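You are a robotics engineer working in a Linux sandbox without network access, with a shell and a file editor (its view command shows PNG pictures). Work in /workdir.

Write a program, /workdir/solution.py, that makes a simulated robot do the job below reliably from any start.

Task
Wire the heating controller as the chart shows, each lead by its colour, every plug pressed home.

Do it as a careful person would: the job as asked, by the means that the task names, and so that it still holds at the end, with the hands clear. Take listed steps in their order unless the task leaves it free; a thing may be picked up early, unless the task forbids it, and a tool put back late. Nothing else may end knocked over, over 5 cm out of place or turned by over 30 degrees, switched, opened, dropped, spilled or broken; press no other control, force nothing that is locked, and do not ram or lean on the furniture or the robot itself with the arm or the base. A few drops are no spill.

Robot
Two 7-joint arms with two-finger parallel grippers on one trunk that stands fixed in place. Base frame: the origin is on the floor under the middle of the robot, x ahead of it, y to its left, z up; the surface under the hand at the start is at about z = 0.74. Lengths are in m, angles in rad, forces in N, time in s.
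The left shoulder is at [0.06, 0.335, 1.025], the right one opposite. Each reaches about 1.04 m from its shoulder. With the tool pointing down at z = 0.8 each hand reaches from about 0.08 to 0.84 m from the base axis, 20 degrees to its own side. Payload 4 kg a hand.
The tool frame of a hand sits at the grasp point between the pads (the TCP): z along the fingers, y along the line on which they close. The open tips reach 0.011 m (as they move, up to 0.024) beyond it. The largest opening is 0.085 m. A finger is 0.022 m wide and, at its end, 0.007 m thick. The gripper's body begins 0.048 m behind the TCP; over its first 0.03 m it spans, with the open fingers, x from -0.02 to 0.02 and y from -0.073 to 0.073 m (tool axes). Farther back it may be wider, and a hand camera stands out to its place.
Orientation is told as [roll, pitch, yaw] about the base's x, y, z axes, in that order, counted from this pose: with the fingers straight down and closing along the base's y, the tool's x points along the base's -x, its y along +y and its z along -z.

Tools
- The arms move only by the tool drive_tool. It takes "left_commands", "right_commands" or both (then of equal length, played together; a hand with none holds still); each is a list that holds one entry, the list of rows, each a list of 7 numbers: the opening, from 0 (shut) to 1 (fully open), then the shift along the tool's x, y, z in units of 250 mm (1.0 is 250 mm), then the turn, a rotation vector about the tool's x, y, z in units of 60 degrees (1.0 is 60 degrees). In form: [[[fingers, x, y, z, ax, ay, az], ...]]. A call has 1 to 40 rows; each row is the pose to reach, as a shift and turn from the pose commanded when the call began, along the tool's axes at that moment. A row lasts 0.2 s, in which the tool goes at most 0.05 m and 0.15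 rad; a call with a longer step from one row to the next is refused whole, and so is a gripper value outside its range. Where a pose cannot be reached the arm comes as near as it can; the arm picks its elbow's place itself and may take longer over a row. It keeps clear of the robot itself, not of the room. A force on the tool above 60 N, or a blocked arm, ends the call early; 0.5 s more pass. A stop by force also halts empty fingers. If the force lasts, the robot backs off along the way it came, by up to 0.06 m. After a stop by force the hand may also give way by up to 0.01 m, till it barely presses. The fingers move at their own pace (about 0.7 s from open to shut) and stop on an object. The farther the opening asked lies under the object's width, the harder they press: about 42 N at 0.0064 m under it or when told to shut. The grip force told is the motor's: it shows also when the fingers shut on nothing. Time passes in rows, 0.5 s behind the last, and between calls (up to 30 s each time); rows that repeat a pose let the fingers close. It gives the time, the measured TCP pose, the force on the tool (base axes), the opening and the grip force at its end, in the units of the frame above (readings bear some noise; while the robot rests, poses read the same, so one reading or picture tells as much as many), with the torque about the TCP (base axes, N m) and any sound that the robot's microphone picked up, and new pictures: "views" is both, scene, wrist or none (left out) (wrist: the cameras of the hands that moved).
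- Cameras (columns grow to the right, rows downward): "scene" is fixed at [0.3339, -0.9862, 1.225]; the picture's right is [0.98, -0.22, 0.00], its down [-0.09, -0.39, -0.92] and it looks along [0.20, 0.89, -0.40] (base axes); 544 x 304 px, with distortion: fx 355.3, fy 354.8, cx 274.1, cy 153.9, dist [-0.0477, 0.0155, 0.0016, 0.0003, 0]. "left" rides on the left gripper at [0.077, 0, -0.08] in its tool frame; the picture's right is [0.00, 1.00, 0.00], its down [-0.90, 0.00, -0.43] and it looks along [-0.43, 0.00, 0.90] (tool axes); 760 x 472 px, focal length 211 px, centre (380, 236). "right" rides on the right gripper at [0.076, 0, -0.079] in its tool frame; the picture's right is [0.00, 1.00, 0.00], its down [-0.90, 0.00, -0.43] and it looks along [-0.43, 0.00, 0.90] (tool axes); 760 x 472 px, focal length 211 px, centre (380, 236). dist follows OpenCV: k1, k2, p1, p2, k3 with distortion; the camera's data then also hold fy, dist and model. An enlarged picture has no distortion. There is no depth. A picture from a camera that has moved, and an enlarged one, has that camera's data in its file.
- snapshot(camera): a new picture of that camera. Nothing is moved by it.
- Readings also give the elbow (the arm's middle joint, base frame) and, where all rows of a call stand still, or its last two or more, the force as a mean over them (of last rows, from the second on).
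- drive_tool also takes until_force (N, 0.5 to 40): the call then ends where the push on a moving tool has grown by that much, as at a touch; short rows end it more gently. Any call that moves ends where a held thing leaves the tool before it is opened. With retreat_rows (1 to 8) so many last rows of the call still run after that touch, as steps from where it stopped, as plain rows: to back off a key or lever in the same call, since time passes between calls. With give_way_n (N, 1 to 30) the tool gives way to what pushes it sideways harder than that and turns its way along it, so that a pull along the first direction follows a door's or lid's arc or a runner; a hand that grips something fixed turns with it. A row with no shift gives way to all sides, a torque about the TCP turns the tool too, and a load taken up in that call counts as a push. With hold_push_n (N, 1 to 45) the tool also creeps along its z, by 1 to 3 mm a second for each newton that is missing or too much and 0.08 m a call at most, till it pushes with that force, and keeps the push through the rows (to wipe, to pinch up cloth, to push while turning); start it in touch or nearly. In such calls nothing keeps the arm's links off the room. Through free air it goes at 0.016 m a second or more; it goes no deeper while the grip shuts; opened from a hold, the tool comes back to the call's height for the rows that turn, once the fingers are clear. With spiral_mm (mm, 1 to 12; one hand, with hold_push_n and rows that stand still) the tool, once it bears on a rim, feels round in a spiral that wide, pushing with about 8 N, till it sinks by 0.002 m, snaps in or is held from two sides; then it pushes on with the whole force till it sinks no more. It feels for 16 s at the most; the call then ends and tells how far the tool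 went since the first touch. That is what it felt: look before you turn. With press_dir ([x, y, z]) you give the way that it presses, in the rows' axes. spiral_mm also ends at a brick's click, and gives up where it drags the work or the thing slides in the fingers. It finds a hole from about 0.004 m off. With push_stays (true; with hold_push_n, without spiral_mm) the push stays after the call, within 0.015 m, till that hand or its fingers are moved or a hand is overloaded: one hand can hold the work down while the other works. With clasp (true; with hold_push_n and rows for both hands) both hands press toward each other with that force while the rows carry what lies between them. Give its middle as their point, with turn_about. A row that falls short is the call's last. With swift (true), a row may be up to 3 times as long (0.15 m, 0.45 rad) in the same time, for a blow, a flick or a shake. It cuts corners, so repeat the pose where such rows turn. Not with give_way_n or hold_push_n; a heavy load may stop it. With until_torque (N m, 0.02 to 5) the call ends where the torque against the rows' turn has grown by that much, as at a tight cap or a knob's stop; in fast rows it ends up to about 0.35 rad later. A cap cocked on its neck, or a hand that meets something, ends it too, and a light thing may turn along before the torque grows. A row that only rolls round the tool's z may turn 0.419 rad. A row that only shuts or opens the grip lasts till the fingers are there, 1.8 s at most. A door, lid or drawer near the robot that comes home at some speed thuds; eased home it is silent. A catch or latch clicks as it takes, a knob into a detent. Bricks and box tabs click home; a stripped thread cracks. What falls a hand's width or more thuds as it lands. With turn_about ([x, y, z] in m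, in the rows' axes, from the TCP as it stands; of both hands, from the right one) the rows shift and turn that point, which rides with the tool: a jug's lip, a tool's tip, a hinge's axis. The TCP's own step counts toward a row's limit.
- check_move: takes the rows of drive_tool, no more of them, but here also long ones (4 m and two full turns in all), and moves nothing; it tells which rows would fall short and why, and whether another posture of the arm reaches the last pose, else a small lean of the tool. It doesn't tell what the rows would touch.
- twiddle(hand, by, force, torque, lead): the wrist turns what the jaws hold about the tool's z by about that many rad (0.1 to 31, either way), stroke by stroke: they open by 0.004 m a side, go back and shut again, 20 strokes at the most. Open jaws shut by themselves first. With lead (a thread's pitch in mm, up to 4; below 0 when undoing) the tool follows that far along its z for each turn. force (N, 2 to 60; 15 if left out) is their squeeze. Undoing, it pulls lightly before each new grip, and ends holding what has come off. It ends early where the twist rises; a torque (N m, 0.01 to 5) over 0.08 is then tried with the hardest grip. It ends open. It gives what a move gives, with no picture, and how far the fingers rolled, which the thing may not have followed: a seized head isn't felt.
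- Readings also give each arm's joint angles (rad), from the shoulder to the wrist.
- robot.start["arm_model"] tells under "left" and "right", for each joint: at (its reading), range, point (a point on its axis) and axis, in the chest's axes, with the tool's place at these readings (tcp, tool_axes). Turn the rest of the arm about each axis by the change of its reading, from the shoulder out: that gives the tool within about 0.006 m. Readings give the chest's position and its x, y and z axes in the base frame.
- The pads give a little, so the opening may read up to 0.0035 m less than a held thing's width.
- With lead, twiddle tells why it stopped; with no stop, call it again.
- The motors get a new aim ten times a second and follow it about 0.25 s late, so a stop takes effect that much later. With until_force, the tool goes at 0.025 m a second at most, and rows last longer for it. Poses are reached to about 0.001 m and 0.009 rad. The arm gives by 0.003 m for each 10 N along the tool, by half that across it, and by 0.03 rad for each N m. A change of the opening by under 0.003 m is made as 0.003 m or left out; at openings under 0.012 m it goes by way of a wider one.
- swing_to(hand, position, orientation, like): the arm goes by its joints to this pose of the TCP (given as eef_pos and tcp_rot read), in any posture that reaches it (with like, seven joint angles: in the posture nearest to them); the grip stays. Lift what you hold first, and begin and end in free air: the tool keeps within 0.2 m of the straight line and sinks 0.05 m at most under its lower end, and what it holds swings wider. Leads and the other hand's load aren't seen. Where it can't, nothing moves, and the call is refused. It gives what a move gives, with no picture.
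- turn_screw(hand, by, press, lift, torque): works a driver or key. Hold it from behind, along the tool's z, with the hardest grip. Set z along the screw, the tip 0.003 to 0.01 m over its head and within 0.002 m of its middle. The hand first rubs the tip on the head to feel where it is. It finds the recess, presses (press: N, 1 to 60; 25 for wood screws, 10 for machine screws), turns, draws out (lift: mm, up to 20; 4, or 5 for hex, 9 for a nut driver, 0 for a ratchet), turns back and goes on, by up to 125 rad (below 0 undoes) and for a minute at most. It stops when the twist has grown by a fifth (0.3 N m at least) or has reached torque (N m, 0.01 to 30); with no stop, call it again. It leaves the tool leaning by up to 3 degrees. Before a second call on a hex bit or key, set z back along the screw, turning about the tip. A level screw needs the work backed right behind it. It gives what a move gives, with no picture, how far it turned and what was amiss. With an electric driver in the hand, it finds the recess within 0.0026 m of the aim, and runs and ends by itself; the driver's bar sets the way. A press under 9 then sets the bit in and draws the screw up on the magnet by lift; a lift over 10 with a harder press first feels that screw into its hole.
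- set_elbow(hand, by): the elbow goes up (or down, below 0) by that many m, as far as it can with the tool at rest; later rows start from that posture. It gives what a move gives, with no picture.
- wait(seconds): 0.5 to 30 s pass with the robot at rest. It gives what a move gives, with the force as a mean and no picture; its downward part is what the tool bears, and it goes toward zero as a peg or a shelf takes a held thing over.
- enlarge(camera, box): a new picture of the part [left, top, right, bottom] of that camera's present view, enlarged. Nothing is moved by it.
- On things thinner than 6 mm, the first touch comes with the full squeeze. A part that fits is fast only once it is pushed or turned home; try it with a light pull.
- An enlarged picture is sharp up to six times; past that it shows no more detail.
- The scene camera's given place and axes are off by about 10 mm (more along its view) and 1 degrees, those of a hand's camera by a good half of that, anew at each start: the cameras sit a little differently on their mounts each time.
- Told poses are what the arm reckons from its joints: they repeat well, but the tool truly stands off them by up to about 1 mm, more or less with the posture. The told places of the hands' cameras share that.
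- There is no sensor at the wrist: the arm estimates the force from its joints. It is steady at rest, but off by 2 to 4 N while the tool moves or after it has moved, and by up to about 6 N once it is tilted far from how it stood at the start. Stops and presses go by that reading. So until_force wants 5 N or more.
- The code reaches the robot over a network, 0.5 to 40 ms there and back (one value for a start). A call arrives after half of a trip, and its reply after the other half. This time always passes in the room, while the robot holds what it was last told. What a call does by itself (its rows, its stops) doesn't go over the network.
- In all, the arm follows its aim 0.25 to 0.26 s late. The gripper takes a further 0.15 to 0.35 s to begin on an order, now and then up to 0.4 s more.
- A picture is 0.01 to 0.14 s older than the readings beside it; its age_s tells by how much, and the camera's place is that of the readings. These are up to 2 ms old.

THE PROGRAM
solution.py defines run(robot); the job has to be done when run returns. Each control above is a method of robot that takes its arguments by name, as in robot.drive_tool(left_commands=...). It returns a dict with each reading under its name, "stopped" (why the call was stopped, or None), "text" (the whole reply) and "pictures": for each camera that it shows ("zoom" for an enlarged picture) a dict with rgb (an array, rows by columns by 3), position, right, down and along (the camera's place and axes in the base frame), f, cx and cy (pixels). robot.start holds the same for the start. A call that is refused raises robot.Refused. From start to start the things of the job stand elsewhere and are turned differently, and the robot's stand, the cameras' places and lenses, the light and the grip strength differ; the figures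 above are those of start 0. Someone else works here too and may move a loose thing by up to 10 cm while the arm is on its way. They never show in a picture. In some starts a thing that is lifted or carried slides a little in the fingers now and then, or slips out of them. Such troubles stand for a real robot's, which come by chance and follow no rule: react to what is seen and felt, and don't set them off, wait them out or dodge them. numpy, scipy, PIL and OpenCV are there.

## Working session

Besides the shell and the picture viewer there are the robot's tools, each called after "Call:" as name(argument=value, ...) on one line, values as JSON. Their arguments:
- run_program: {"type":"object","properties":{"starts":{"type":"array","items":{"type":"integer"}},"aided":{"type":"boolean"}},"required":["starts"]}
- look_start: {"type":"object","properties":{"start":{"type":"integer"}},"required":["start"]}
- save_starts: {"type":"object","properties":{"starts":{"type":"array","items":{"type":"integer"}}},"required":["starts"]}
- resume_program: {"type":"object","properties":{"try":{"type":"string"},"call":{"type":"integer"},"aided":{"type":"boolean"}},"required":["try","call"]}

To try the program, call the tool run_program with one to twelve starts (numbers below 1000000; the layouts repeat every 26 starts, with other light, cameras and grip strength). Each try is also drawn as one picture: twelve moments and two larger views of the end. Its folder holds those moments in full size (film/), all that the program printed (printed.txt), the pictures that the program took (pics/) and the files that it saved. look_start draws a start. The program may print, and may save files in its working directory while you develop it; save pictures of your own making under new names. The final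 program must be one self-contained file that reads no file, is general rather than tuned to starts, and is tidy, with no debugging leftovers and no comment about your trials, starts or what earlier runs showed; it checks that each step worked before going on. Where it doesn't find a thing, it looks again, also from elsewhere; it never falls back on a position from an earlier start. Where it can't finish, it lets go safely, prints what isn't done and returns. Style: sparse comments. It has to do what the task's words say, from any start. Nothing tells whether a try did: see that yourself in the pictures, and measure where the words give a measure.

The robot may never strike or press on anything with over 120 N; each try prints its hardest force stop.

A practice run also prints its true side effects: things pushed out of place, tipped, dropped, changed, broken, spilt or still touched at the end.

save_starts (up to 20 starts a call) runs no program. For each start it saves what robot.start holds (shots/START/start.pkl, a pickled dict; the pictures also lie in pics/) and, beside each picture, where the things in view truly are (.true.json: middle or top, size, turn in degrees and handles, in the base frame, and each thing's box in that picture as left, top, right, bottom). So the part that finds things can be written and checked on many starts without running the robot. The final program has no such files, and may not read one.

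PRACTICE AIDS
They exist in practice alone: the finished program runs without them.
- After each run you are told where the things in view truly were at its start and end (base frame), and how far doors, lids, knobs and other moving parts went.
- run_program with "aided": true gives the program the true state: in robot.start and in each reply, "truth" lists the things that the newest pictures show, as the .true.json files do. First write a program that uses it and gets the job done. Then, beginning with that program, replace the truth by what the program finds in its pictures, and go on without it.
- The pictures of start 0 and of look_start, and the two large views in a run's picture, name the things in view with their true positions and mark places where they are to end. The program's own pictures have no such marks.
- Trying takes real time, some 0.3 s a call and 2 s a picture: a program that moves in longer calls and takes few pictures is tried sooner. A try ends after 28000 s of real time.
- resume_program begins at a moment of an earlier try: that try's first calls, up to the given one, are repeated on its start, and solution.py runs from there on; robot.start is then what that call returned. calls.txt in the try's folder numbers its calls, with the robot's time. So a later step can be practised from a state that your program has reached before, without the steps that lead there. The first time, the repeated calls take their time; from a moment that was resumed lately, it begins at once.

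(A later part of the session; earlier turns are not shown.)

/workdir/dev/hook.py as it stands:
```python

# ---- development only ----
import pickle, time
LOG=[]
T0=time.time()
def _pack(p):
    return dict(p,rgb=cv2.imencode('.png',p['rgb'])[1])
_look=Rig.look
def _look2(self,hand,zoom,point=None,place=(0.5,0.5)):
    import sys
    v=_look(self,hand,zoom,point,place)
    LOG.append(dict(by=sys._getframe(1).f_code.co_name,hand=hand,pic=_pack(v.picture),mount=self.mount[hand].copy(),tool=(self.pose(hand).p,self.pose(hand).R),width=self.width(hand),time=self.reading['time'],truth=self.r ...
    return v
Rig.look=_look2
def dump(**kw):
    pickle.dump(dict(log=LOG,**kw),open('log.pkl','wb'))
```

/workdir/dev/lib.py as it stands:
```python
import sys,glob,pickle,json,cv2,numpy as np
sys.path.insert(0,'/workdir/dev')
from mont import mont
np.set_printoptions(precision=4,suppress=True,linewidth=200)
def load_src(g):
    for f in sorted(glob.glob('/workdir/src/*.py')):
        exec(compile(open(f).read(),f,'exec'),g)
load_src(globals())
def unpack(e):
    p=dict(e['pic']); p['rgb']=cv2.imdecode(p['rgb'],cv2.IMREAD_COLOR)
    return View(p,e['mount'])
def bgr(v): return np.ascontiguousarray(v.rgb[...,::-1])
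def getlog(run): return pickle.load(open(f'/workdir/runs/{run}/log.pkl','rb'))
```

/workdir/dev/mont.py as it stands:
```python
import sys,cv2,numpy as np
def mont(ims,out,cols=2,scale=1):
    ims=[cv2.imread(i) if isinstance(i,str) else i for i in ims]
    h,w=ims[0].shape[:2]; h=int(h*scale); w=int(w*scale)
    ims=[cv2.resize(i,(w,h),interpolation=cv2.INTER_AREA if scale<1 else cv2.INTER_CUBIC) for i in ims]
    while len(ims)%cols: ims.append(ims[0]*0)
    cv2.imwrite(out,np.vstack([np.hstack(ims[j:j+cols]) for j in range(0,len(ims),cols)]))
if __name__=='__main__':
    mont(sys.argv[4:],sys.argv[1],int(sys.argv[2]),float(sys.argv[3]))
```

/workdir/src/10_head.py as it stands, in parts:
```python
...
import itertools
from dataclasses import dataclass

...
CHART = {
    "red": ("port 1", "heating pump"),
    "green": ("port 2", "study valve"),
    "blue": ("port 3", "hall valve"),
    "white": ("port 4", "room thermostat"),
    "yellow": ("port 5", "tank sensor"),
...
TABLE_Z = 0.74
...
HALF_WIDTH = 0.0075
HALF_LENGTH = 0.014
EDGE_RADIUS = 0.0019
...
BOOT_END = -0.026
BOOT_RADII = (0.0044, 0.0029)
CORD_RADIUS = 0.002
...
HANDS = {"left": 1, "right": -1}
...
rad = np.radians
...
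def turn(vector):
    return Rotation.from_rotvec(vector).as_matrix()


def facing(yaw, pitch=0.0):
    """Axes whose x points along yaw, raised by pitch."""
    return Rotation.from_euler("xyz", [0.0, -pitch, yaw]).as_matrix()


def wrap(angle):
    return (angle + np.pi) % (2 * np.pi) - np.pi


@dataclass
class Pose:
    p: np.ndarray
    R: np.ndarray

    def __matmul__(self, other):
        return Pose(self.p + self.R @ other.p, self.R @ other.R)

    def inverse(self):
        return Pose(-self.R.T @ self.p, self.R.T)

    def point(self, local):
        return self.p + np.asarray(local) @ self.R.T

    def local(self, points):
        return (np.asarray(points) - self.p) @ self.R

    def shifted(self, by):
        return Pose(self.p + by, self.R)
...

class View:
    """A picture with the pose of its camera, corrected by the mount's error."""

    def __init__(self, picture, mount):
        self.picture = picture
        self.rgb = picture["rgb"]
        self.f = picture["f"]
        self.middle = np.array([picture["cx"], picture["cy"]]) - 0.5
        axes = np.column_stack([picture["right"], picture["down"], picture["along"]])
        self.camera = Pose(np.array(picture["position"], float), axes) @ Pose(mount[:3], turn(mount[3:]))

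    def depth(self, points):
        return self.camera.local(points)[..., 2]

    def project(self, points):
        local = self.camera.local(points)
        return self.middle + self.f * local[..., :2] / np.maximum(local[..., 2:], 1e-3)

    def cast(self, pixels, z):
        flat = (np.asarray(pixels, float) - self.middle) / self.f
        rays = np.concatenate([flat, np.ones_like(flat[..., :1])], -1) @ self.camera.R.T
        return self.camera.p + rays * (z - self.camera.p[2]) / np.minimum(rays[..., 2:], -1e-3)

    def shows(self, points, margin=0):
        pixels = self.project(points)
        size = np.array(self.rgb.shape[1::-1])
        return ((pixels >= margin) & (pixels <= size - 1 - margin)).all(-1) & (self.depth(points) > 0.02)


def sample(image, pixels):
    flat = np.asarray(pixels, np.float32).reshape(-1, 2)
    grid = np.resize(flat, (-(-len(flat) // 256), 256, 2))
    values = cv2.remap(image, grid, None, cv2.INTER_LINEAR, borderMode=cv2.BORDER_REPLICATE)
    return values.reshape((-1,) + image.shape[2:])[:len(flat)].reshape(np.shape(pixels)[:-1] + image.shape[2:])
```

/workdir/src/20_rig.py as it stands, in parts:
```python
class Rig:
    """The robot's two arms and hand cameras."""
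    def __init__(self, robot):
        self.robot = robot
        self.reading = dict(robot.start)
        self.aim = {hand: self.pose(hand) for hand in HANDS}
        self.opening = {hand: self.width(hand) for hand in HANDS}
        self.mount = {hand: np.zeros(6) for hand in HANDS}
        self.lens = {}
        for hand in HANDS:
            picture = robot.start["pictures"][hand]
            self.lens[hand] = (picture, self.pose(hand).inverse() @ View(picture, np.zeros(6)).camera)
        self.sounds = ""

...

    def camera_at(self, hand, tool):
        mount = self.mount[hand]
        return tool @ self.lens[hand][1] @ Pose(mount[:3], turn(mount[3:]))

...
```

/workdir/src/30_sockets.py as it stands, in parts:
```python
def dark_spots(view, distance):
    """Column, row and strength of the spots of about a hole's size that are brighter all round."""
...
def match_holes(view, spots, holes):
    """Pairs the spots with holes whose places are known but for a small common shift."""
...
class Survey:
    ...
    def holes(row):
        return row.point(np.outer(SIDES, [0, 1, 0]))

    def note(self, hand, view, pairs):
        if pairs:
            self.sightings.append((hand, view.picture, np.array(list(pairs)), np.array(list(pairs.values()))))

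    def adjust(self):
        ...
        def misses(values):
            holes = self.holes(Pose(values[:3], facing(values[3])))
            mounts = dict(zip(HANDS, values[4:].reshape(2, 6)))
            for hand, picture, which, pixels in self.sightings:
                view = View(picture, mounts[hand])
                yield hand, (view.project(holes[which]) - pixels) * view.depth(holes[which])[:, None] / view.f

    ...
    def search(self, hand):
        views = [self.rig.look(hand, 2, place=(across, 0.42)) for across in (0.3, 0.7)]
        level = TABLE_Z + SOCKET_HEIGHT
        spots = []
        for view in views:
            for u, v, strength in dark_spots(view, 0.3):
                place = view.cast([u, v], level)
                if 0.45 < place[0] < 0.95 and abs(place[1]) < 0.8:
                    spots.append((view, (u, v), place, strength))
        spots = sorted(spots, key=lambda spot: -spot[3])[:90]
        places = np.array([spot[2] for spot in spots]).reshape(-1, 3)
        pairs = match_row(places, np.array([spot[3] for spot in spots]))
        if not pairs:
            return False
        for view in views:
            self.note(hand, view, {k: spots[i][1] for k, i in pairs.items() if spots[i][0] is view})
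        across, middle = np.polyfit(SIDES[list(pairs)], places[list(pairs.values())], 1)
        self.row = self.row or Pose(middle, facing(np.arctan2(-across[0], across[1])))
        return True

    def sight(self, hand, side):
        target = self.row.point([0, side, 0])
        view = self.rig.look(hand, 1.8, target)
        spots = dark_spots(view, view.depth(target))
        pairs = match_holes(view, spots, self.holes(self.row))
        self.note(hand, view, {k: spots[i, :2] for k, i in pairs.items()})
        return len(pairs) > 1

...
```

```bash
cd /workdir && python - <<'EOF'
import re
s=open('src/10_head.py').read()
old=s[s.index("class View:"):s.index("    def depth(self, points):")]
new='''@dataclass
class View:
    rgb: np.ndarray
    camera: Pose
    f: float
    middle: np.ndarray

    @classmethod
    def of(cls, picture, mount=np.zeros(6)):
        """A camera's picture, its pose corrected by the error of the mount."""
        axes = np.column_stack([picture["right"], picture["down"], picture["along"]])
        camera = Pose(np.array(picture["position"], float), axes)
        return cls(picture["rgb"], camera, picture["f"], np.array([picture["cx"], picture["cy"]]) - 0.5).mounted(mount)

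    def mounted(self, mount):
        return replace(self, camera=self.camera @ Pose(mount[:3], turn(mount[3:])))

'''
s=s.replace(old,new).replace("import dataclass","import dataclass, replace")
open('src/10_head.py','w').write(s)

s=open('src/20_rig.py').read()
s=s.replace('''        self.lens = {}
        for hand in HANDS:
            picture = robot.start["pictures"][hand]
            self.lens[hand] = (picture, self.pose(hand).inverse() @ View(picture, np.zeros(6)).camera)
''','''        self.lens = {}
        for hand in HANDS:
            view = View.of(robot.start["pictures"][hand])
            self.lens[hand] = replace(view, camera=self.pose(hand).inverse() @ view.camera)
''')
old=s[s.index("    def camera_at"):]
new='''    def view_from(self, hand, tool):
        """What the hand's camera would take in from that pose."""
        return replace(self.lens[hand], camera=tool @ self.lens[hand].camera).mounted(self.mount[hand])

    def look(self, hand, zoom, point=None, place=(0.5, 0.5), corrected=True):
        """An enlarged picture round a point, or else round a place given as parts of the whole picture."""
        whole = self.view_from(hand, self.pose(hand))
        size = np.array(whole.rgb.shape[1::-1])
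        middle = size * place if point is None else whole.project(point)
        extent = np.round(size / zoom)
        corner = np.clip(np.round(middle - extent / 2), 0, size - extent)
        reply = self.robot.enlarge(camera=hand, box=[int(v) for v in (*corner, *(corner + extent))])
        return View.of(reply["pictures"]["zoom"], self.mount[hand] * corrected)


'''
s=s.replace(old,new)
open('src/20_rig.py','w').write(s)

s=open('src/30_sockets.py').read()
s=s.replace("self.sightings.append((hand, view.picture,","self.sightings.append((hand, view,")
s=s.replace('''            for hand, picture, which, pixels in self.sightings:
                view = View(picture, mounts[hand])
''','''            for hand, view, which, pixels in self.sightings:
                view = view.mounted(mounts[hand])
''')
s=s.replace("place=(across, 0.42))","place=(across, 0.42), corrected=False)")
s=s.replace('''        view = self.rig.look(hand, 1.8, target)
        spots = dark_spots(view, view.depth(target))
        pairs = match_holes(view, spots, self.holes(self.row))
''','''        view = self.rig.look(hand, 1.8, target, corrected=False)
        spots = dark_spots(view, view.depth(target))
        pairs = match_holes(view.mounted(self.rig.mount[hand]), spots, self.holes(self.row))
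''')
open('src/30_sockets.py','w').write(s)

s=open('dev/hook.py').read()
s='''
# ---- development only ----
import pickle, time
LOG=[]
T0=time.time()
_look=Rig.look
def _look2(self,hand,zoom,point=None,place=(0.5,0.5),corrected=True):
    import sys
    v=_look(self,hand,zoom,point,place,corrected)
    if corrected:
        LOG.append(dict(by=sys._getframe(1).f_code.co_name,hand=hand,view=(cv2.imencode('.png',v.rgb)[1],v.camera.p,v.camera.R,v.f,v.middle),mount=self.mount[hand].copy(),tool=(self.pose(hand).p,self.pose(hand).R),width=self.width(hand),time=self.reading['time'],truth=self.reading.get('truth'),point=point,note=dict(NOTE)))
    return v
NOTE={}
Rig.look=_look2
def dump(**kw):
    pickle.dump(dict(log=LOG,**kw),open('log.pkl','wb'))
'''
open('dev/hook.py','w').write(s)
s=open('dev/lib.py').read()
s=s.replace('''def unpack(e):
''','''def unpack(e):
    if 'view' in e:
        png,p,R,f,m=e['view']; return View(cv2.imdecode(png,cv2.IMREAD_COLOR),Pose(p,R),f,m)
''').replace("return View(p,e['mount'])","return View.of(p,e['mount'])")
open('dev/lib.py','w').write(s)
EOF
cat > src/40_plugs.py <<'EOF'
LYING_Z = TABLE_Z + HALF_WIDTH
HUES = {"red": (27, 0.8), "yellow": (82, 0.9), "green": (165, 0.42), "blue": (244, 0.63)}
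BODY = np.array(list(itertools.product((-1, 1), repeat=3))) * [HALF_LENGTH, HALF_WIDTH, HALF_WIDTH]


def colour_shares(rgb, backdrop):
    """For each lead's colour, how far each pixel has it, from 0 to 1."""
    ratio = np.log(rgb.astype(np.float32) + 10) - np.log(np.asarray(backdrop, np.float32) + 10)
    red, green, blue = np.moveaxis(ratio, -1, 0)
    tint = (red - green) / 2 ** 0.5 + 1j * (red + green - 2 * blue) / 6 ** 0.5
    shares = {}
    for colour, (hue, strength) in HUES.items():
        own = tint * np.exp(-1j * rad(hue))
        shares[colour] = np.clip((own.real - np.clip(2 * np.abs(own.imag) - 0.4 * own.real, 0, None)) / strength, 0, 1)
    light = ratio.mean(-1)
    plain = np.clip(2 - np.abs(tint) / 0.11, 0, 1)
    headroom = np.clip(np.log(260 / (np.mean(backdrop, -1) + 10)), 0.1, 0.3)
    shares["white"] = np.clip(light / headroom, 0, 1) * plain
    shares["black"] = np.clip((-light - 0.3) / 0.35, 0, 1) * plain
    return {colour: share.astype(np.float32) for colour, share in shares.items()}


def plug_shapes(stub=0.0):
    """Convex point sets that make up a plug's coloured part, with a stub of cord if asked."""
    ring = np.array([[0, np.cos(a), np.sin(a)] for a in np.arange(8) * np.pi / 4])
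    body = np.vstack([BODY - EDGE_RADIUS * 0.6 * np.sign(BODY) * keep for keep in 1 - np.eye(3)])
    boot = np.vstack([ring * r + [x, 0, 0] for r, x in zip(BOOT_RADII, (-HALF_LENGTH, BOOT_END))])
    cord = np.vstack([ring * CORD_RADIUS + [x, 0, 0] for x in (BOOT_END, BOOT_END - stub)])
    return [body, boot, cord] if stub else [body, boot]


PLUG_SHAPES = plug_shapes(0.008)


@dataclass
class Plug:
    colour: str
    pose: Pose
    quality: float


class TableMap:
    """A picture of the table before the row, redrawn as from straight above and split by colour."""

    def __init__(self, view, row, scale):
        self.row, self.scale = row, scale
        height, width = view.rgb.shape[:2]
        corners = row.local(view.cast([[0, 0], [width, 0], [0, height], [width, height]], LYING_Z))[:, :2]
        low = np.maximum(corners.min(0), [-0.45, -0.7])
        high = np.maximum(np.minimum(corners.max(0), [0.0, 0.7]), low + 0.02)
        camera = Pose(view.camera.p, row.R @ [[0, -1, 0], [-1, 0, 0], [0, 0, -1]])
        self.view = View(None, camera, (view.camera.p[2] - LYING_Z) / scale, np.zeros(2))
        self.view.middle = -self.view.project(row.point([*high, LYING_Z - row.p[2]]))
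        rows, columns = ((high - low) / scale).astype(int)
        self.places = self.view.cast(np.dstack(np.meshgrid(np.arange(columns), np.arange(rows))), LYING_Z)
        self.view.rgb = sample(view.rgb, view.project(self.places))
        self.valid = view.shows(self.places) & (row.local(self.places)[..., 0] < -0.008)
        shares = colour_shares(cv2.GaussianBlur(self.view.rgb, (0, 0), 0.7), self.backdrop())
        self.shares = {colour: share * self.valid for colour, share in shares.items()}

    def backdrop(self):
        """The bare table's colour at each pixel."""
        rgb = self.view.rgb.astype(np.float32)
        step = max(1, round(0.003 / self.scale))
        small, valid = rgb[::step, ::step], self.valid[::step, ::step]
        table = np.broadcast_to(np.median(small[valid], 0) if valid.any() else 128.0, small.shape)
        for limit in (0.35, 0.2, 0.12):
            ratio = np.log((small + 10) / (table + 10))
            bare = (valid & (np.abs(ratio).max(2) < limit) & (np.ptp(ratio, axis=2) < 0.15)).astype(np.float32)
            spread = 0.03 / (step * self.scale)
            total, weight = (cv2.GaussianBlur(part, (0, 0), spread) for part in (small * bare[..., None], bare))
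            table = (total + 1e-3 * table) / (weight[..., None] + 1e-3)
        return cv2.resize(table.astype(np.float32), rgb.shape[1::-1])

    def outline(self, pose, corner, shape):
        mask = np.zeros(shape, np.uint8)
        for points in PLUG_SHAPES:
            pixels = (self.view.project(pose.point(points)) - corner) * 16
            cv2.fillConvexPoly(mask, cv2.convexHull(pixels.astype(np.int32)), 255, cv2.LINE_8, 4)
        return mask

    def fit(self, colour, pixel):
        """The lying plug that best fills the colour round a pixel."""
        reach = int(0.05 / self.scale)
        corner = np.maximum(np.asarray(pixel) - reach, 0)
        window = np.s_[corner[1]:pixel[1] + reach, corner[0]:pixel[0] + reach]
        own = self.shares[colour][window]
        others = np.max([share[window] for name, share in self.shares.items() if name not in (colour, "black")], 0)
        gain = (2 * own - 1 + others * (1 - own)) * self.valid[window]
        start = self.places[pixel[1], pixel[0]]

        def pose(values):
            return Pose(start + [values[0] * 0.001, values[1] * 0.001, 0], yawed(values[2] / 20))

        def loss(values):
            return -cv2.sumElems(cv2.copyTo(gain, self.outline(pose(values), corner, gain.shape)))[0]

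        def refine(guess):
            simplex = guess + np.vstack([np.zeros(3), 2 * np.eye(3)])
            return minimize(loss, guess, method="Nelder-Mead", options={"initial_simplex": simplex, "xatol": 0.1, "fatol": np.inf})

        guesses = [np.array([ahead * np.cos(yaw), ahead * np.sin(yaw), 20 * yaw])
                   for yaw in np.arange(24) * np.pi / 12 for ahead in (-3, 2, 7)]
        first = refine(min(guesses, key=loss))
        second = refine(min((g for g in guesses if np.cos((g[2] - first.x[2]) / 20) < 0.5), key=loss))
        best = min(first, second, key=lambda result: result.fun)
        area = np.count_nonzero(self.outline(pose(best.x), corner, gain.shape))
        return Plug(colour, pose(best.x), -best.fun / max(area, 1))

    def plugs(self, colour):
        """Whatever may be a loose plug of that colour, the best first."""
        radius = round(0.007 / self.scale)
        disc = cv2.circle(np.zeros((2 * radius + 1,) * 2, np.float32), (radius, radius), radius, 1, -1)
        filled = cv2.filter2D(self.shares[colour], -1, disc / disc.sum(), borderType=cv2.BORDER_CONSTANT)
        filled = cv2.GaussianBlur(filled, (0, 0), 0.002 / self.scale)
        found = []
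        for _ in range(6):
            _, peak, _, pixel = cv2.minMaxLoc(filled)
            if peak < 0.48:
                break
            plug = self.fit(colour, pixel)
            for middle in (pixel, self.view.project(plug.pose.p)):
                cv2.circle(filled, tuple(map(int, middle)), int(0.014 / self.scale), 0, -1)
            if plug.quality > 0.25:
                found.append(plug)
        return distinct(found)


def distinct(plugs):
    kept = []
    for plug in sorted(plugs, key=lambda plug: -plug.quality):
        if all(np.linalg.norm(plug.pose.p - other.pose.p) > 0.0135 for other in kept):
            kept.append(plug)
    return kept


EOF
python - <<'EOF'
s=open('/workdir/src/10_head.py').read()
s=s.replace('''def facing(yaw, pitch=0.0):
    """Axes whose x points along yaw, raised by pitch."""
    return Rotation.from_euler("xyz", [0.0, -pitch, yaw]).as_matrix()
''','''def facing(yaw, pitch=0.0):
    """Axes whose x points along yaw, raised by pitch."""
    cy, sy, cp, sp = np.cos(yaw), np.sin(yaw), np.cos(pitch), np.sin(pitch)
    return np.array([[cy * cp, -sy, -cy * sp], [sy * cp, cy, -sy * sp], [sp, 0.0, cp]])
''')
open('/workdir/src/10_head.py','w').write(s)
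s=open('/workdir/src/40_plugs.py').read().replace('yawed(','facing(')
open('/workdir/src/40_plugs.py','w').write(s)
EOF
cat > tmp/det.py <<'EOF'
import sys,time; sys.path.insert(0,'dev')
from lib import *
PAL=dict(red=(0,0,255),green=(0,200,0),blue=(255,60,0),yellow=(0,220,255),white=(255,255,255),black=(200,0,200))
def paint(m):
    im=np.zeros(m.valid.shape+(3,),np.float32)+m.valid[...,None]*40
    for c,s in m.shares.items(): im+=s[...,None]*np.array(PAL[c])
    return im.clip(0,255).astype(np.uint8)
if __name__=='__main__':
  ims=[]
  for s in range(6):
    L=getlog(f'010_start{s}'); row=Pose(*L['row'])
    truth=[t for t in L['truth'] if t['name'].endswith('plug')]
    for e in L['log'][-2:]:
        t0=time.time(); m=TableMap(unpack(e),row,0.001); t1=time.time()
        im=paint(m); out=[]
        for c in CHART:
            for p in m.plugs(c):
                tt=[t for t in truth if t['name'].startswith(c)]
                err=''
                if tt:
                    t=min(tt,key=lambda t:np.linalg.norm(np.array(t['centre'])-p.pose.p))
                    d=p.pose.local(t['centre'])*1000; err='(%.0f %.0f %.0f°)'%(d[0],d[1],np.degrees(wrap(rad(t['yaw']+90)-p.pose.yaw)))
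                out.append('%s %.2f%s'%(c[:3],p.quality,err))
                a=m.view.project(p.pose.point([[0,0,0],[0.03,0,0]])).astype(int); cv2.line(im,tuple(a[0]),tuple(a[1]),(255,255,0),1)
        print(s,e['hand'][0],'%.2f %.2f'%(t1-t0,time.time()-t1),*out)
        ims.append(cv2.resize(im,(1000,400)))
  mont(ims[:8],'tmp/a.png',2,0.9)
EOF
python tmp/det.py
```

```text
0 l 0.19 0.58 red 0.74(1 -1 -0°) red 0.71(1 -0 1°) blu 0.70(0 -1 -1°) blu 0.68(0 -1 -1°) whi 0.47(-0 0 1°) whi 0.47(-0 1 2°) yel 0.71(0 -0 -0°) yel 0.70(-0 -1 -0°)
0 r 0.15 0.62 gre 0.64(1 -0 1°) gre 0.63(1 -1 -1°) whi 0.67(0 -1 -2°) whi 0.62(-1 -0 -0°) yel 0.76(1 -0 -1°) bla 0.92 bla 0.90 bla 0.57
1 l 0.14 0.59 red 0.59(2 2 1°) red 0.56(2 1 -2°) blu 0.65(1 2 2°) blu 0.60(1 2 0°) whi 0.45(2 5 5°) whi 0.42(1 3 3°) yel 0.67(1 2 1°) yel 0.62(-0 2 0°)
1 r 0.13 0.63 gre 0.71(1 2 -1°) gre 0.70(1 2 -0°) whi 0.56(1 1 -1°) whi 0.49(1 2 0°) yel 0.75(0 2 -1°) yel 0.75(-1 2 -3°) bla 0.82 bla 0.82 bla 0.37
2 l 0.13 0.60 red 0.67(1 0 -0°) red 0.65(1 1 0°) blu 0.69(-0 -0 -1°) blu 0.64(1 -0 -1°) whi 0.48(-1 7 12°) whi 0.38(1 2 1°) yel 0.75(0 2 2°) yel 0.73(0 2 2°)
2 r 0.14 0.62 gre 0.65(-0 -0 -1°) gre 0.64(-0 0 -1°) whi 0.66(-1 -1 -3°) whi 0.57(1 1 -1°) yel 0.74(-0 2 -1°) yel 0.73(-0 2 0°) bla 0.87 bla 0.85 bla 0.44
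3 l 0.14 0.68 red 0.69(1 1 0°) red 0.66(1 1 0°) blu 0.69(-1 1 -2°) blu 0.58(-0 1 -0°) whi 0.39(-2 3 4°) whi 0.34(-2 2 1°) yel 0.75(0 1 1°) yel 0.72(-1 1 -1°) bla 0.66 bla 0.65 bla 0.64
3 r 0.13 0.73 red 0.76(0 -1 -1°) gre 0.68(1 0 2°) gre 0.65(0 -1 -0°) whi 0.70(-1 -1 -1°) whi 0.58(-0 -3 -4°) yel 0.75(0 -1 -2°) yel 0.75(1 -1 -1°) bla 0.84 bla 0.82
4 l 0.13 0.54 red 0.72(1 1 -0°) red 0.71(1 0 -1°) blu 0.72(2 -1 0°) blu 0.69(2 -1 -1°) whi 0.34(1 2 3°) whi 0.26(7 7 -37°) yel 0.72(1 0 1°) yel 0.71(2 0 0°)
4 r 0.14 0.53 gre 0.70(1 1 0°) gre 0.67(1 1 -0°) whi 0.69(1 1 0°) whi 0.60(2 -1 -2°) yel 0.76(1 2 -0°) bla 0.95 bla 0.91
5 l 0.13 0.64 red 0.74(-0 -1 -1°) red 0.65(-0 -1 -0°) gre 0.69(-0 -0 0°) blu 0.70(-0 0 -0°) blu 0.70(-0 0 0°) yel 0.71(0 -0 1°) yel 0.70(0 -0 1°)
5 r 0.14 0.59 gre 0.72(-0 0 -1°) gre 0.69(-0 1 1°) whi 0.61(0 1 1°) whi 0.54(0 -0 -1°) yel 0.79(-0 1 -1°) yel 0.78(-0 1 -0°) bla 0.86 bla 0.80
```

View /workdir/tmp/a.png

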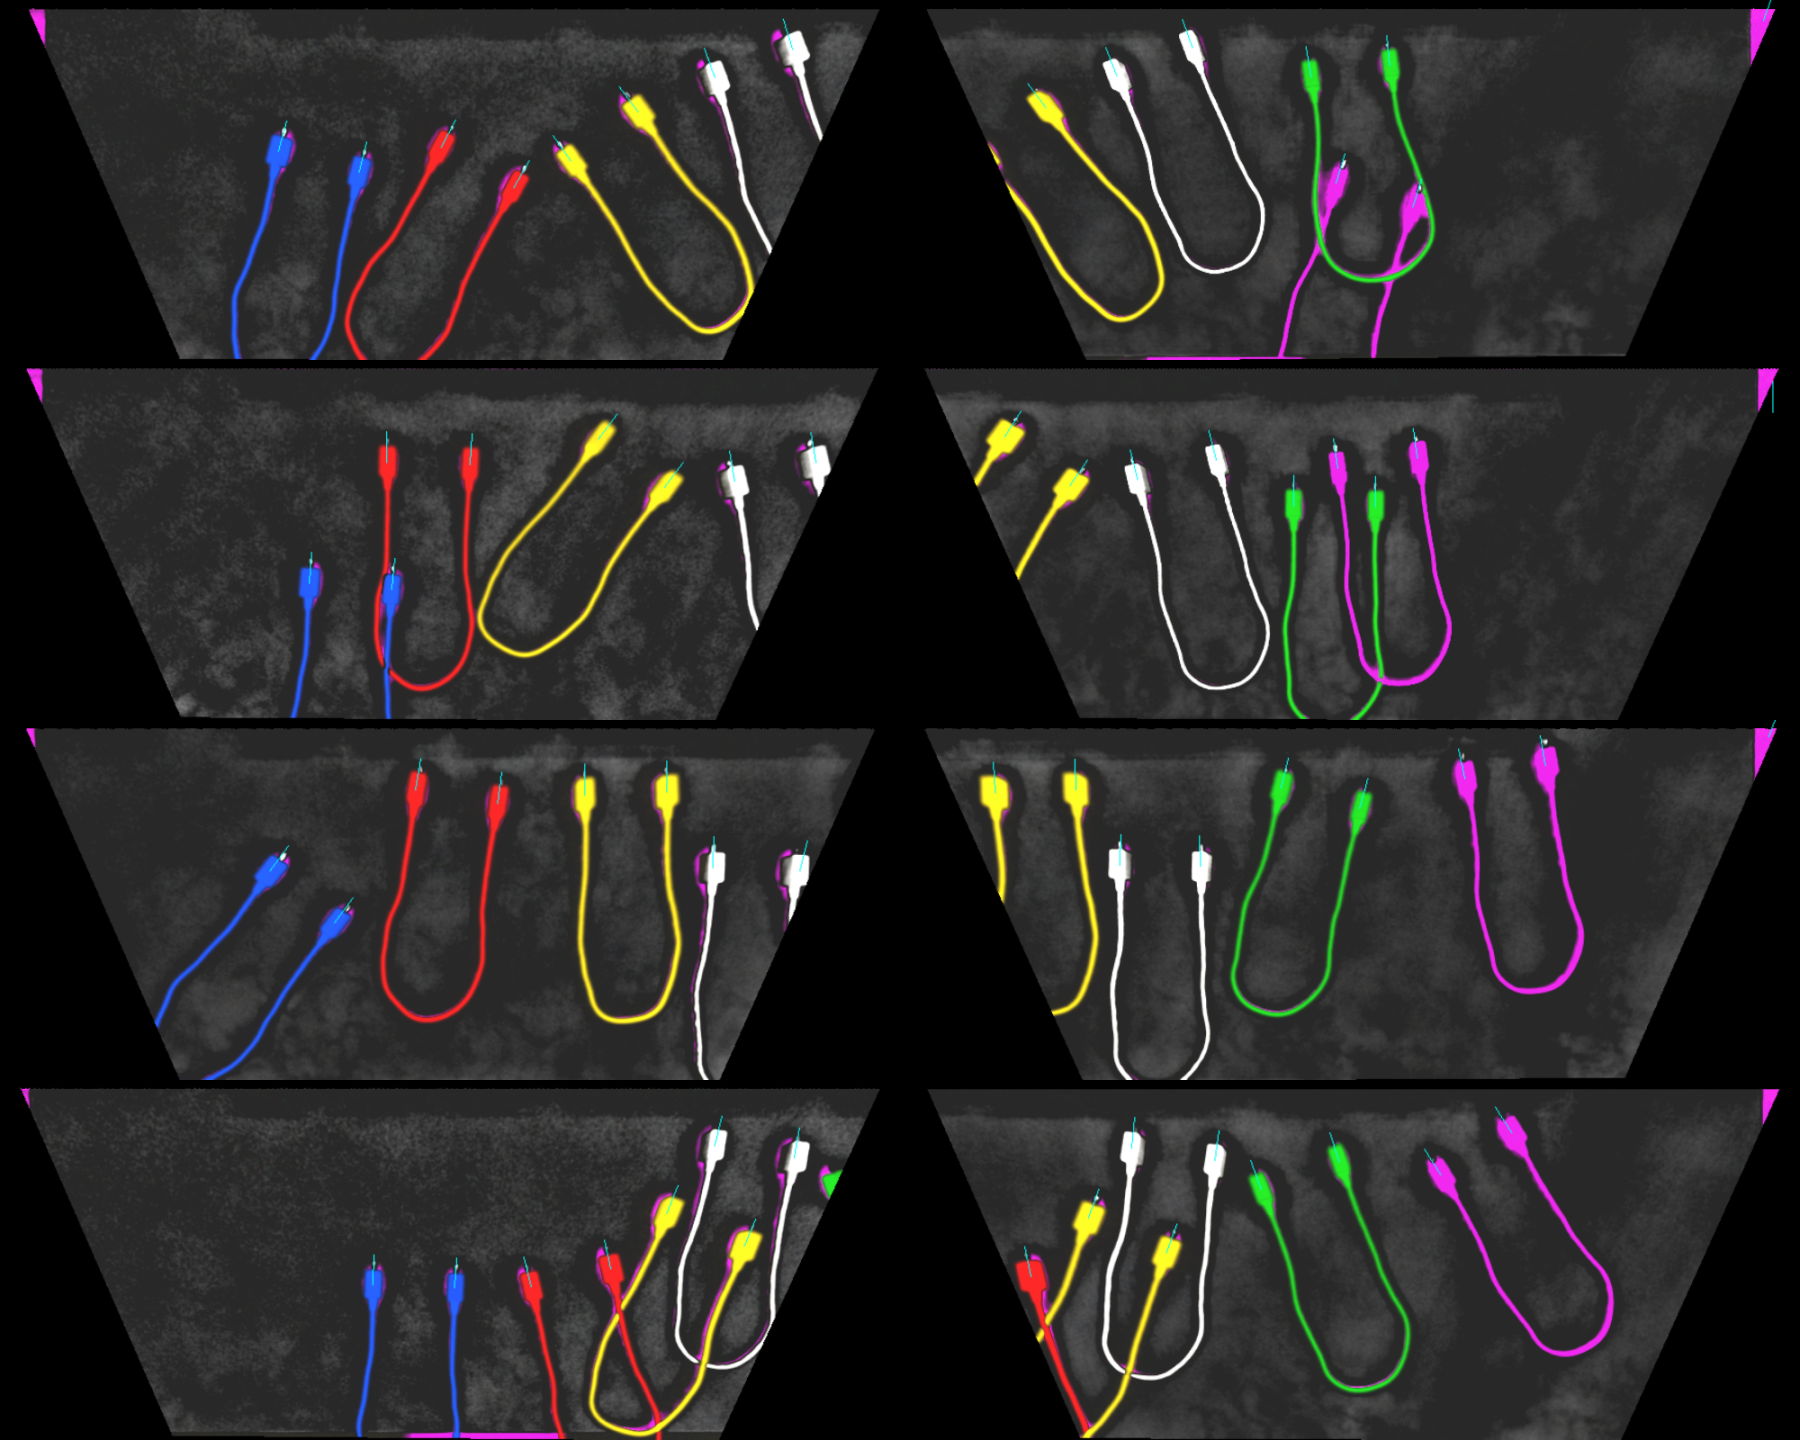

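```bash
cd /workdir && cat > tmp/lay.py <<'EOF'
import sys; sys.path.insert(0,'dev')
from lib import *
for s in range(26):
    th={}
    pl=[]
    for h in ('left','right','scene'):
        for t in json.load(open(f'shots/{s}/pics/000_{h}.true.json'))['things']:
            if t['name'].endswith('plug'):
                k=(t['name'][:3],tuple(t['centre'][:2]),int(np.degrees(wrap(rad(t['yaw']+90)))))
                if k not in pl: pl.append(k)
            else: th[t['name']]=t
    if s==0: print(list(th))
    print(s,[ (n[:6],t['centre'][:2]) for n,t in th.items() if 'lead' not in n][:1],' '.join('%s %.2f,%.2f,%d'%(c,p[0],p[1],y) for c,p,y in pl))
EOF
python tmp/lay.py
```

```text
['red lead', 'blue lead', 'yellow lead', 'green lead', 'white lead', 'black lead']
0 [] red 0.53,0.11,-29 red 0.50,0.04,-29 blu 0.53,0.26,-15 blu 0.51,0.19,-15 yel 0.52,-0.02,36 yel 0.57,-0.08,36 gre 0.60,-0.35,8 gre 0.61,-0.43,8 whi 0.60,-0.15,20 whi 0.63,-0.23,20
1 [] red 0.58,0.20,0 red 0.57,0.12,-2 blu 0.46,0.28,-4 blu 0.45,0.20,-4 yel 0.60,-0.00,-36 yel 0.55,-0.07,-36 gre 0.53,-0.28,0 gre 0.53,-0.36,0 whi 0.56,-0.13,13 whi 0.58,-0.21,13
2 [] red 0.61,0.27,-9 red 0.60,0.19,-9 blu 0.53,0.41,-38 blu 0.48,0.35,-38 yel 0.60,0.10,2 yel 0.61,0.02,2 gre 0.61,-0.18,-15 gre 0.59,-0.26,-15 whi 0.53,-0.02,-2 whi 0.53,-0.10,-2
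3 [] red 0.52,0.05,13 red 0.53,-0.03,11 blu 0.52,0.20,-2 blu 0.52,0.12,-2 yel 0.59,-0.09,-22 yel 0.56,-0.16,-20 gre 0.62,-0.25,20 gre 0.65,-0.33,20 whi 0.66,-0.13,-9 whi 0.65,-0.21,-9
4 [] red 0.61,0.10,-26 red 0.57,0.02,-29 blu 0.62,0.23,33 blu 0.66,0.16,29 yel 0.68,0.02,-9 yel 0.67,-0.06,-9 gre 0.57,-0.33,-4 gre 0.58,-0.41,-6 whi 0.61,-0.19,13 whi 0.61,-0.27,17
5 [] red 0.44,0.21,-2 red 0.47,0.14,-8 blu 0.44,0.33,2 blu 0.42,0.26,4 yel 0.54,0.03,-22 yel 0.51,-0.04,-22 gre 0.45,-0.12,-15 gre 0.43,-0.20,-15 whi 0.53,-0.12,-6 whi 0.52,-0.20,-6
6 [] red 0.65,0.34,9 red 0.67,0.26,9 blu 0.56,0.47,-18 blu 0.53,0.39,-18 yel 0.61,0.15,-27 yel 0.57,0.08,-27 gre 0.62,-0.12,-38 gre 0.57,-0.19,-38 whi 0.65,0.02,-36 whi 0.60,-0.05,-36
7 [] red 0.46,0.04,-2 red 0.46,-0.04,0 blu 0.49,0.21,-27 blu 0.46,0.14,-27 yel 0.55,0.06,-8 yel 0.54,-0.02,-8 gre 0.47,-0.19,-36 gre 0.42,-0.25,-35 whi 0.58,-0.07,-2 whi 0.58,-0.15,-2
8 [] red 0.59,0.25,6 red 0.57,0.17,9 blu 0.67,0.30,-4 blu 0.65,0.22,0 yel 0.58,0.11,-18 yel 0.59,0.04,-17 gre 0.65,-0.21,-2 gre 0.64,-0.29,-2 whi 0.64,-0.08,-18 whi 0.61,-0.16,-18
9 [] red 0.53,0.25,-9 red 0.52,0.17,-9 blu 0.50,0.40,20 blu 0.51,0.31,22 yel 0.57,0.10,17 yel 0.59,0.03,15 gre 0.51,-0.07,-18 gre 0.49,-0.15,-17 whi 0.62,-0.08,-22 whi 0.58,-0.15,-27
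10 [] red 0.51,0.13,-15 red 0.49,0.05,-15 blu 0.50,0.33,2 blu 0.50,0.25,2 yel 0.59,0.01,0 yel 0.59,-0.07,0 gre 0.57,-0.30,-20 gre 0.55,-0.38,-20 whi 0.58,-0.16,29 whi 0.62,-0.23,29
11 [] red 0.65,0.15,-4 red 0.64,0.08,-4 blu 0.59,0.39,35 blu 0.64,0.32,35 yel 0.63,0.12,-4 yel 0.62,0.04,-4 gre 0.57,-0.17,20 gre 0.59,-0.24,24 whi 0.63,-0.08,15 whi 0.64,-0.16,20
12 [] red 0.65,0.20,22 red 0.68,0.12,20 blu 0.64,0.39,24 blu 0.68,0.32,24 yel 0.58,0.09,33 yel 0.62,0.02,31 gre 0.59,-0.24,-29 gre 0.56,-0.31,-29 whi 0.64,-0.05,-11 whi 0.62,-0.13,-9
13 [] red 0.46,0.19,6 red 0.46,0.11,6 blu 0.51,0.36,24 blu 0.54,0.28,24 yel 0.56,0.15,-15 yel 0.54,0.07,-15 gre 0.42,-0.14,-22 gre 0.39,-0.21,-22 whi 0.51,-0.09,20 whi 0.54,-0.17,20
14 [] red 0.63,0.17,-4 red 0.63,0.09,-4 blu 0.52,0.32,-9 blu 0.50,0.24,-9 yel 0.54,0.01,-15 yel 0.52,-0.07,-15 gre 0.52,-0.30,0 gre 0.52,-0.38,0 whi 0.60,-0.06,2 whi 0.61,-0.14,2
15 [] red 0.54,0.29,15 red 0.56,0.21,15 blu 0.65,0.48,-18 blu 0.62,0.41,-18 yel 0.66,0.24,4 yel 0.67,0.16,4 gre 0.63,-0.13,29 gre 0.67,-0.20,29 whi 0.61,0.03,-26 whi 0.57,-0.04,-26
16 [] red 0.50,0.20,-4 red 0.50,0.12,-4 blu 0.50,0.31,-15 blu 0.48,0.23,-15 yel 0.55,-0.02,-4 yel 0.54,-0.10,-4 gre 0.56,-0.26,-9 gre 0.54,-0.34,-11 whi 0.55,-0.22,-4 whi 0.56,-0.30,-9
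17 [] red 0.51,0.28,18 red 0.53,0.21,15 blu 0.61,0.44,-15 blu 0.59,0.36,-15 yel 0.63,0.24,0 yel 0.63,0.16,0 gre 0.58,-0.12,6 gre 0.59,-0.20,6 whi 0.62,0.11,-11 whi 0.60,0.04,-13
18 [] red 0.54,0.12,0 red 0.54,0.04,0 blu 0.48,0.28,-22 blu 0.45,0.20,-22 yel 0.51,-0.15,-4 yel 0.50,-0.23,-4 gre 0.53,-0.32,15 gre 0.55,-0.40,11 whi 0.58,-0.18,0 whi 0.58,-0.26,0
19 [] red 0.54,0.18,29 red 0.58,0.11,29 blu 0.65,0.26,-18 blu 0.63,0.18,-18 yel 0.65,0.07,-8 yel 0.64,-0.01,-8 gre 0.56,-0.13,15 gre 0.58,-0.21,18 whi 0.67,-0.12,-13 whi 0.61,-0.19,2
20 [] red 0.54,0.14,13 red 0.56,0.07,13 blu 0.61,0.33,22 blu 0.65,0.26,22 yel 0.57,-0.10,6 yel 0.58,-0.18,2 gre 0.58,-0.27,-13 gre 0.56,-0.34,-11 whi 0.65,-0.04,15 whi 0.68,-0.10,18
21 [] red 0.64,0.19,-20 red 0.61,0.12,-18 blu 0.58,0.27,-4 blu 0.59,0.19,-9 yel 0.62,0.04,6 yel 0.63,-0.04,6 gre 0.64,-0.27,18 gre 0.67,-0.34,18 whi 0.65,-0.08,11 whi 0.67,-0.16,11
22 [] red 0.60,0.24,-8 red 0.58,0.16,-11 blu 0.52,0.42,29 blu 0.56,0.35,27 yel 0.60,0.01,-4 yel 0.59,-0.07,-4 gre 0.52,-0.18,-9 gre 0.50,-0.26,-9 whi 0.54,-0.04,-4 whi 0.54,-0.12,-4
23 [] red 0.62,0.15,2 red 0.63,0.07,2 blu 0.54,0.34,9 blu 0.55,0.26,9 yel 0.58,-0.00,2 yel 0.58,-0.08,2 gre 0.59,-0.27,9 gre 0.60,-0.34,9 whi 0.52,-0.09,20 whi 0.55,-0.17,20
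24 [] red 0.63,0.23,-2 red 0.63,0.15,-2 blu 0.49,0.26,-13 blu 0.47,0.18,-13 yel 0.61,0.09,9 yel 0.62,0.01,9 gre 0.59,-0.27,31 gre 0.63,-0.34,31 whi 0.57,-0.07,15 whi 0.60,-0.14,15
25 [] red 0.52,0.13,-24 red 0.48,0.05,-24 blu 0.53,0.30,-18 blu 0.51,0.23,-18 yel 0.52,-0.06,15 yel 0.54,-0.14,15 gre 0.46,-0.29,-2 gre 0.46,-0.37,-2 whi 0.50,-0.20,29 whi 0.54,-0.27,29
```

```bash
cd /workdir && grep -h -i -m3 "fall short\|every row" runs/00*/printed.txt | head -8 | cut -c1-600; cat runs/010_start0/calls.txt | head -5 | cut -c1-300; grep -h "^row" runs/010*/printed.txt | cut -c1-60
```

```text
dict_keys(['stopped', 'text', 'every row is in reach', 'truth', 'pictures']) every row is in reach 0.7116830348968506
dict_keys(['stopped', 'text', 'every row is in reach', 'truth', 'pictures']) every row is in reach 0.25676727294921875
dict_keys(['stopped', 'text', 'every row is in reach', 'truth', 'pictures']) every row is in reach 0.2491588592529297
1 2.1 s drive_tool
2 2.1 s enlarge
3 2.1 s enlarge
4 2.3 s enlarge
5 2.3 s enlarge
row [ 0.675  -0.1501  0.7736] -0.07 L [0.0026 0.0037 0.0032 
row [ 0.674  -0.1012  0.7738] 0.02 L [ 0.0026 -0.0028  0.000
row [ 0.6748 -0.      0.7747] -0.04 L [-0.0039  0.0028 -0.00
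row [ 0.7246 -0.1009  0.7744] -0.08 L [-0.0036 -0.0024 -0.00
row [ 0.7244 -0.15    0.7739] 0.07 L [-0.0022 -0.0043  0.005
row [ 0.6248 -0.0504  0.7741] -0.12 L [ 0.0027 -0.0007  0.00
```

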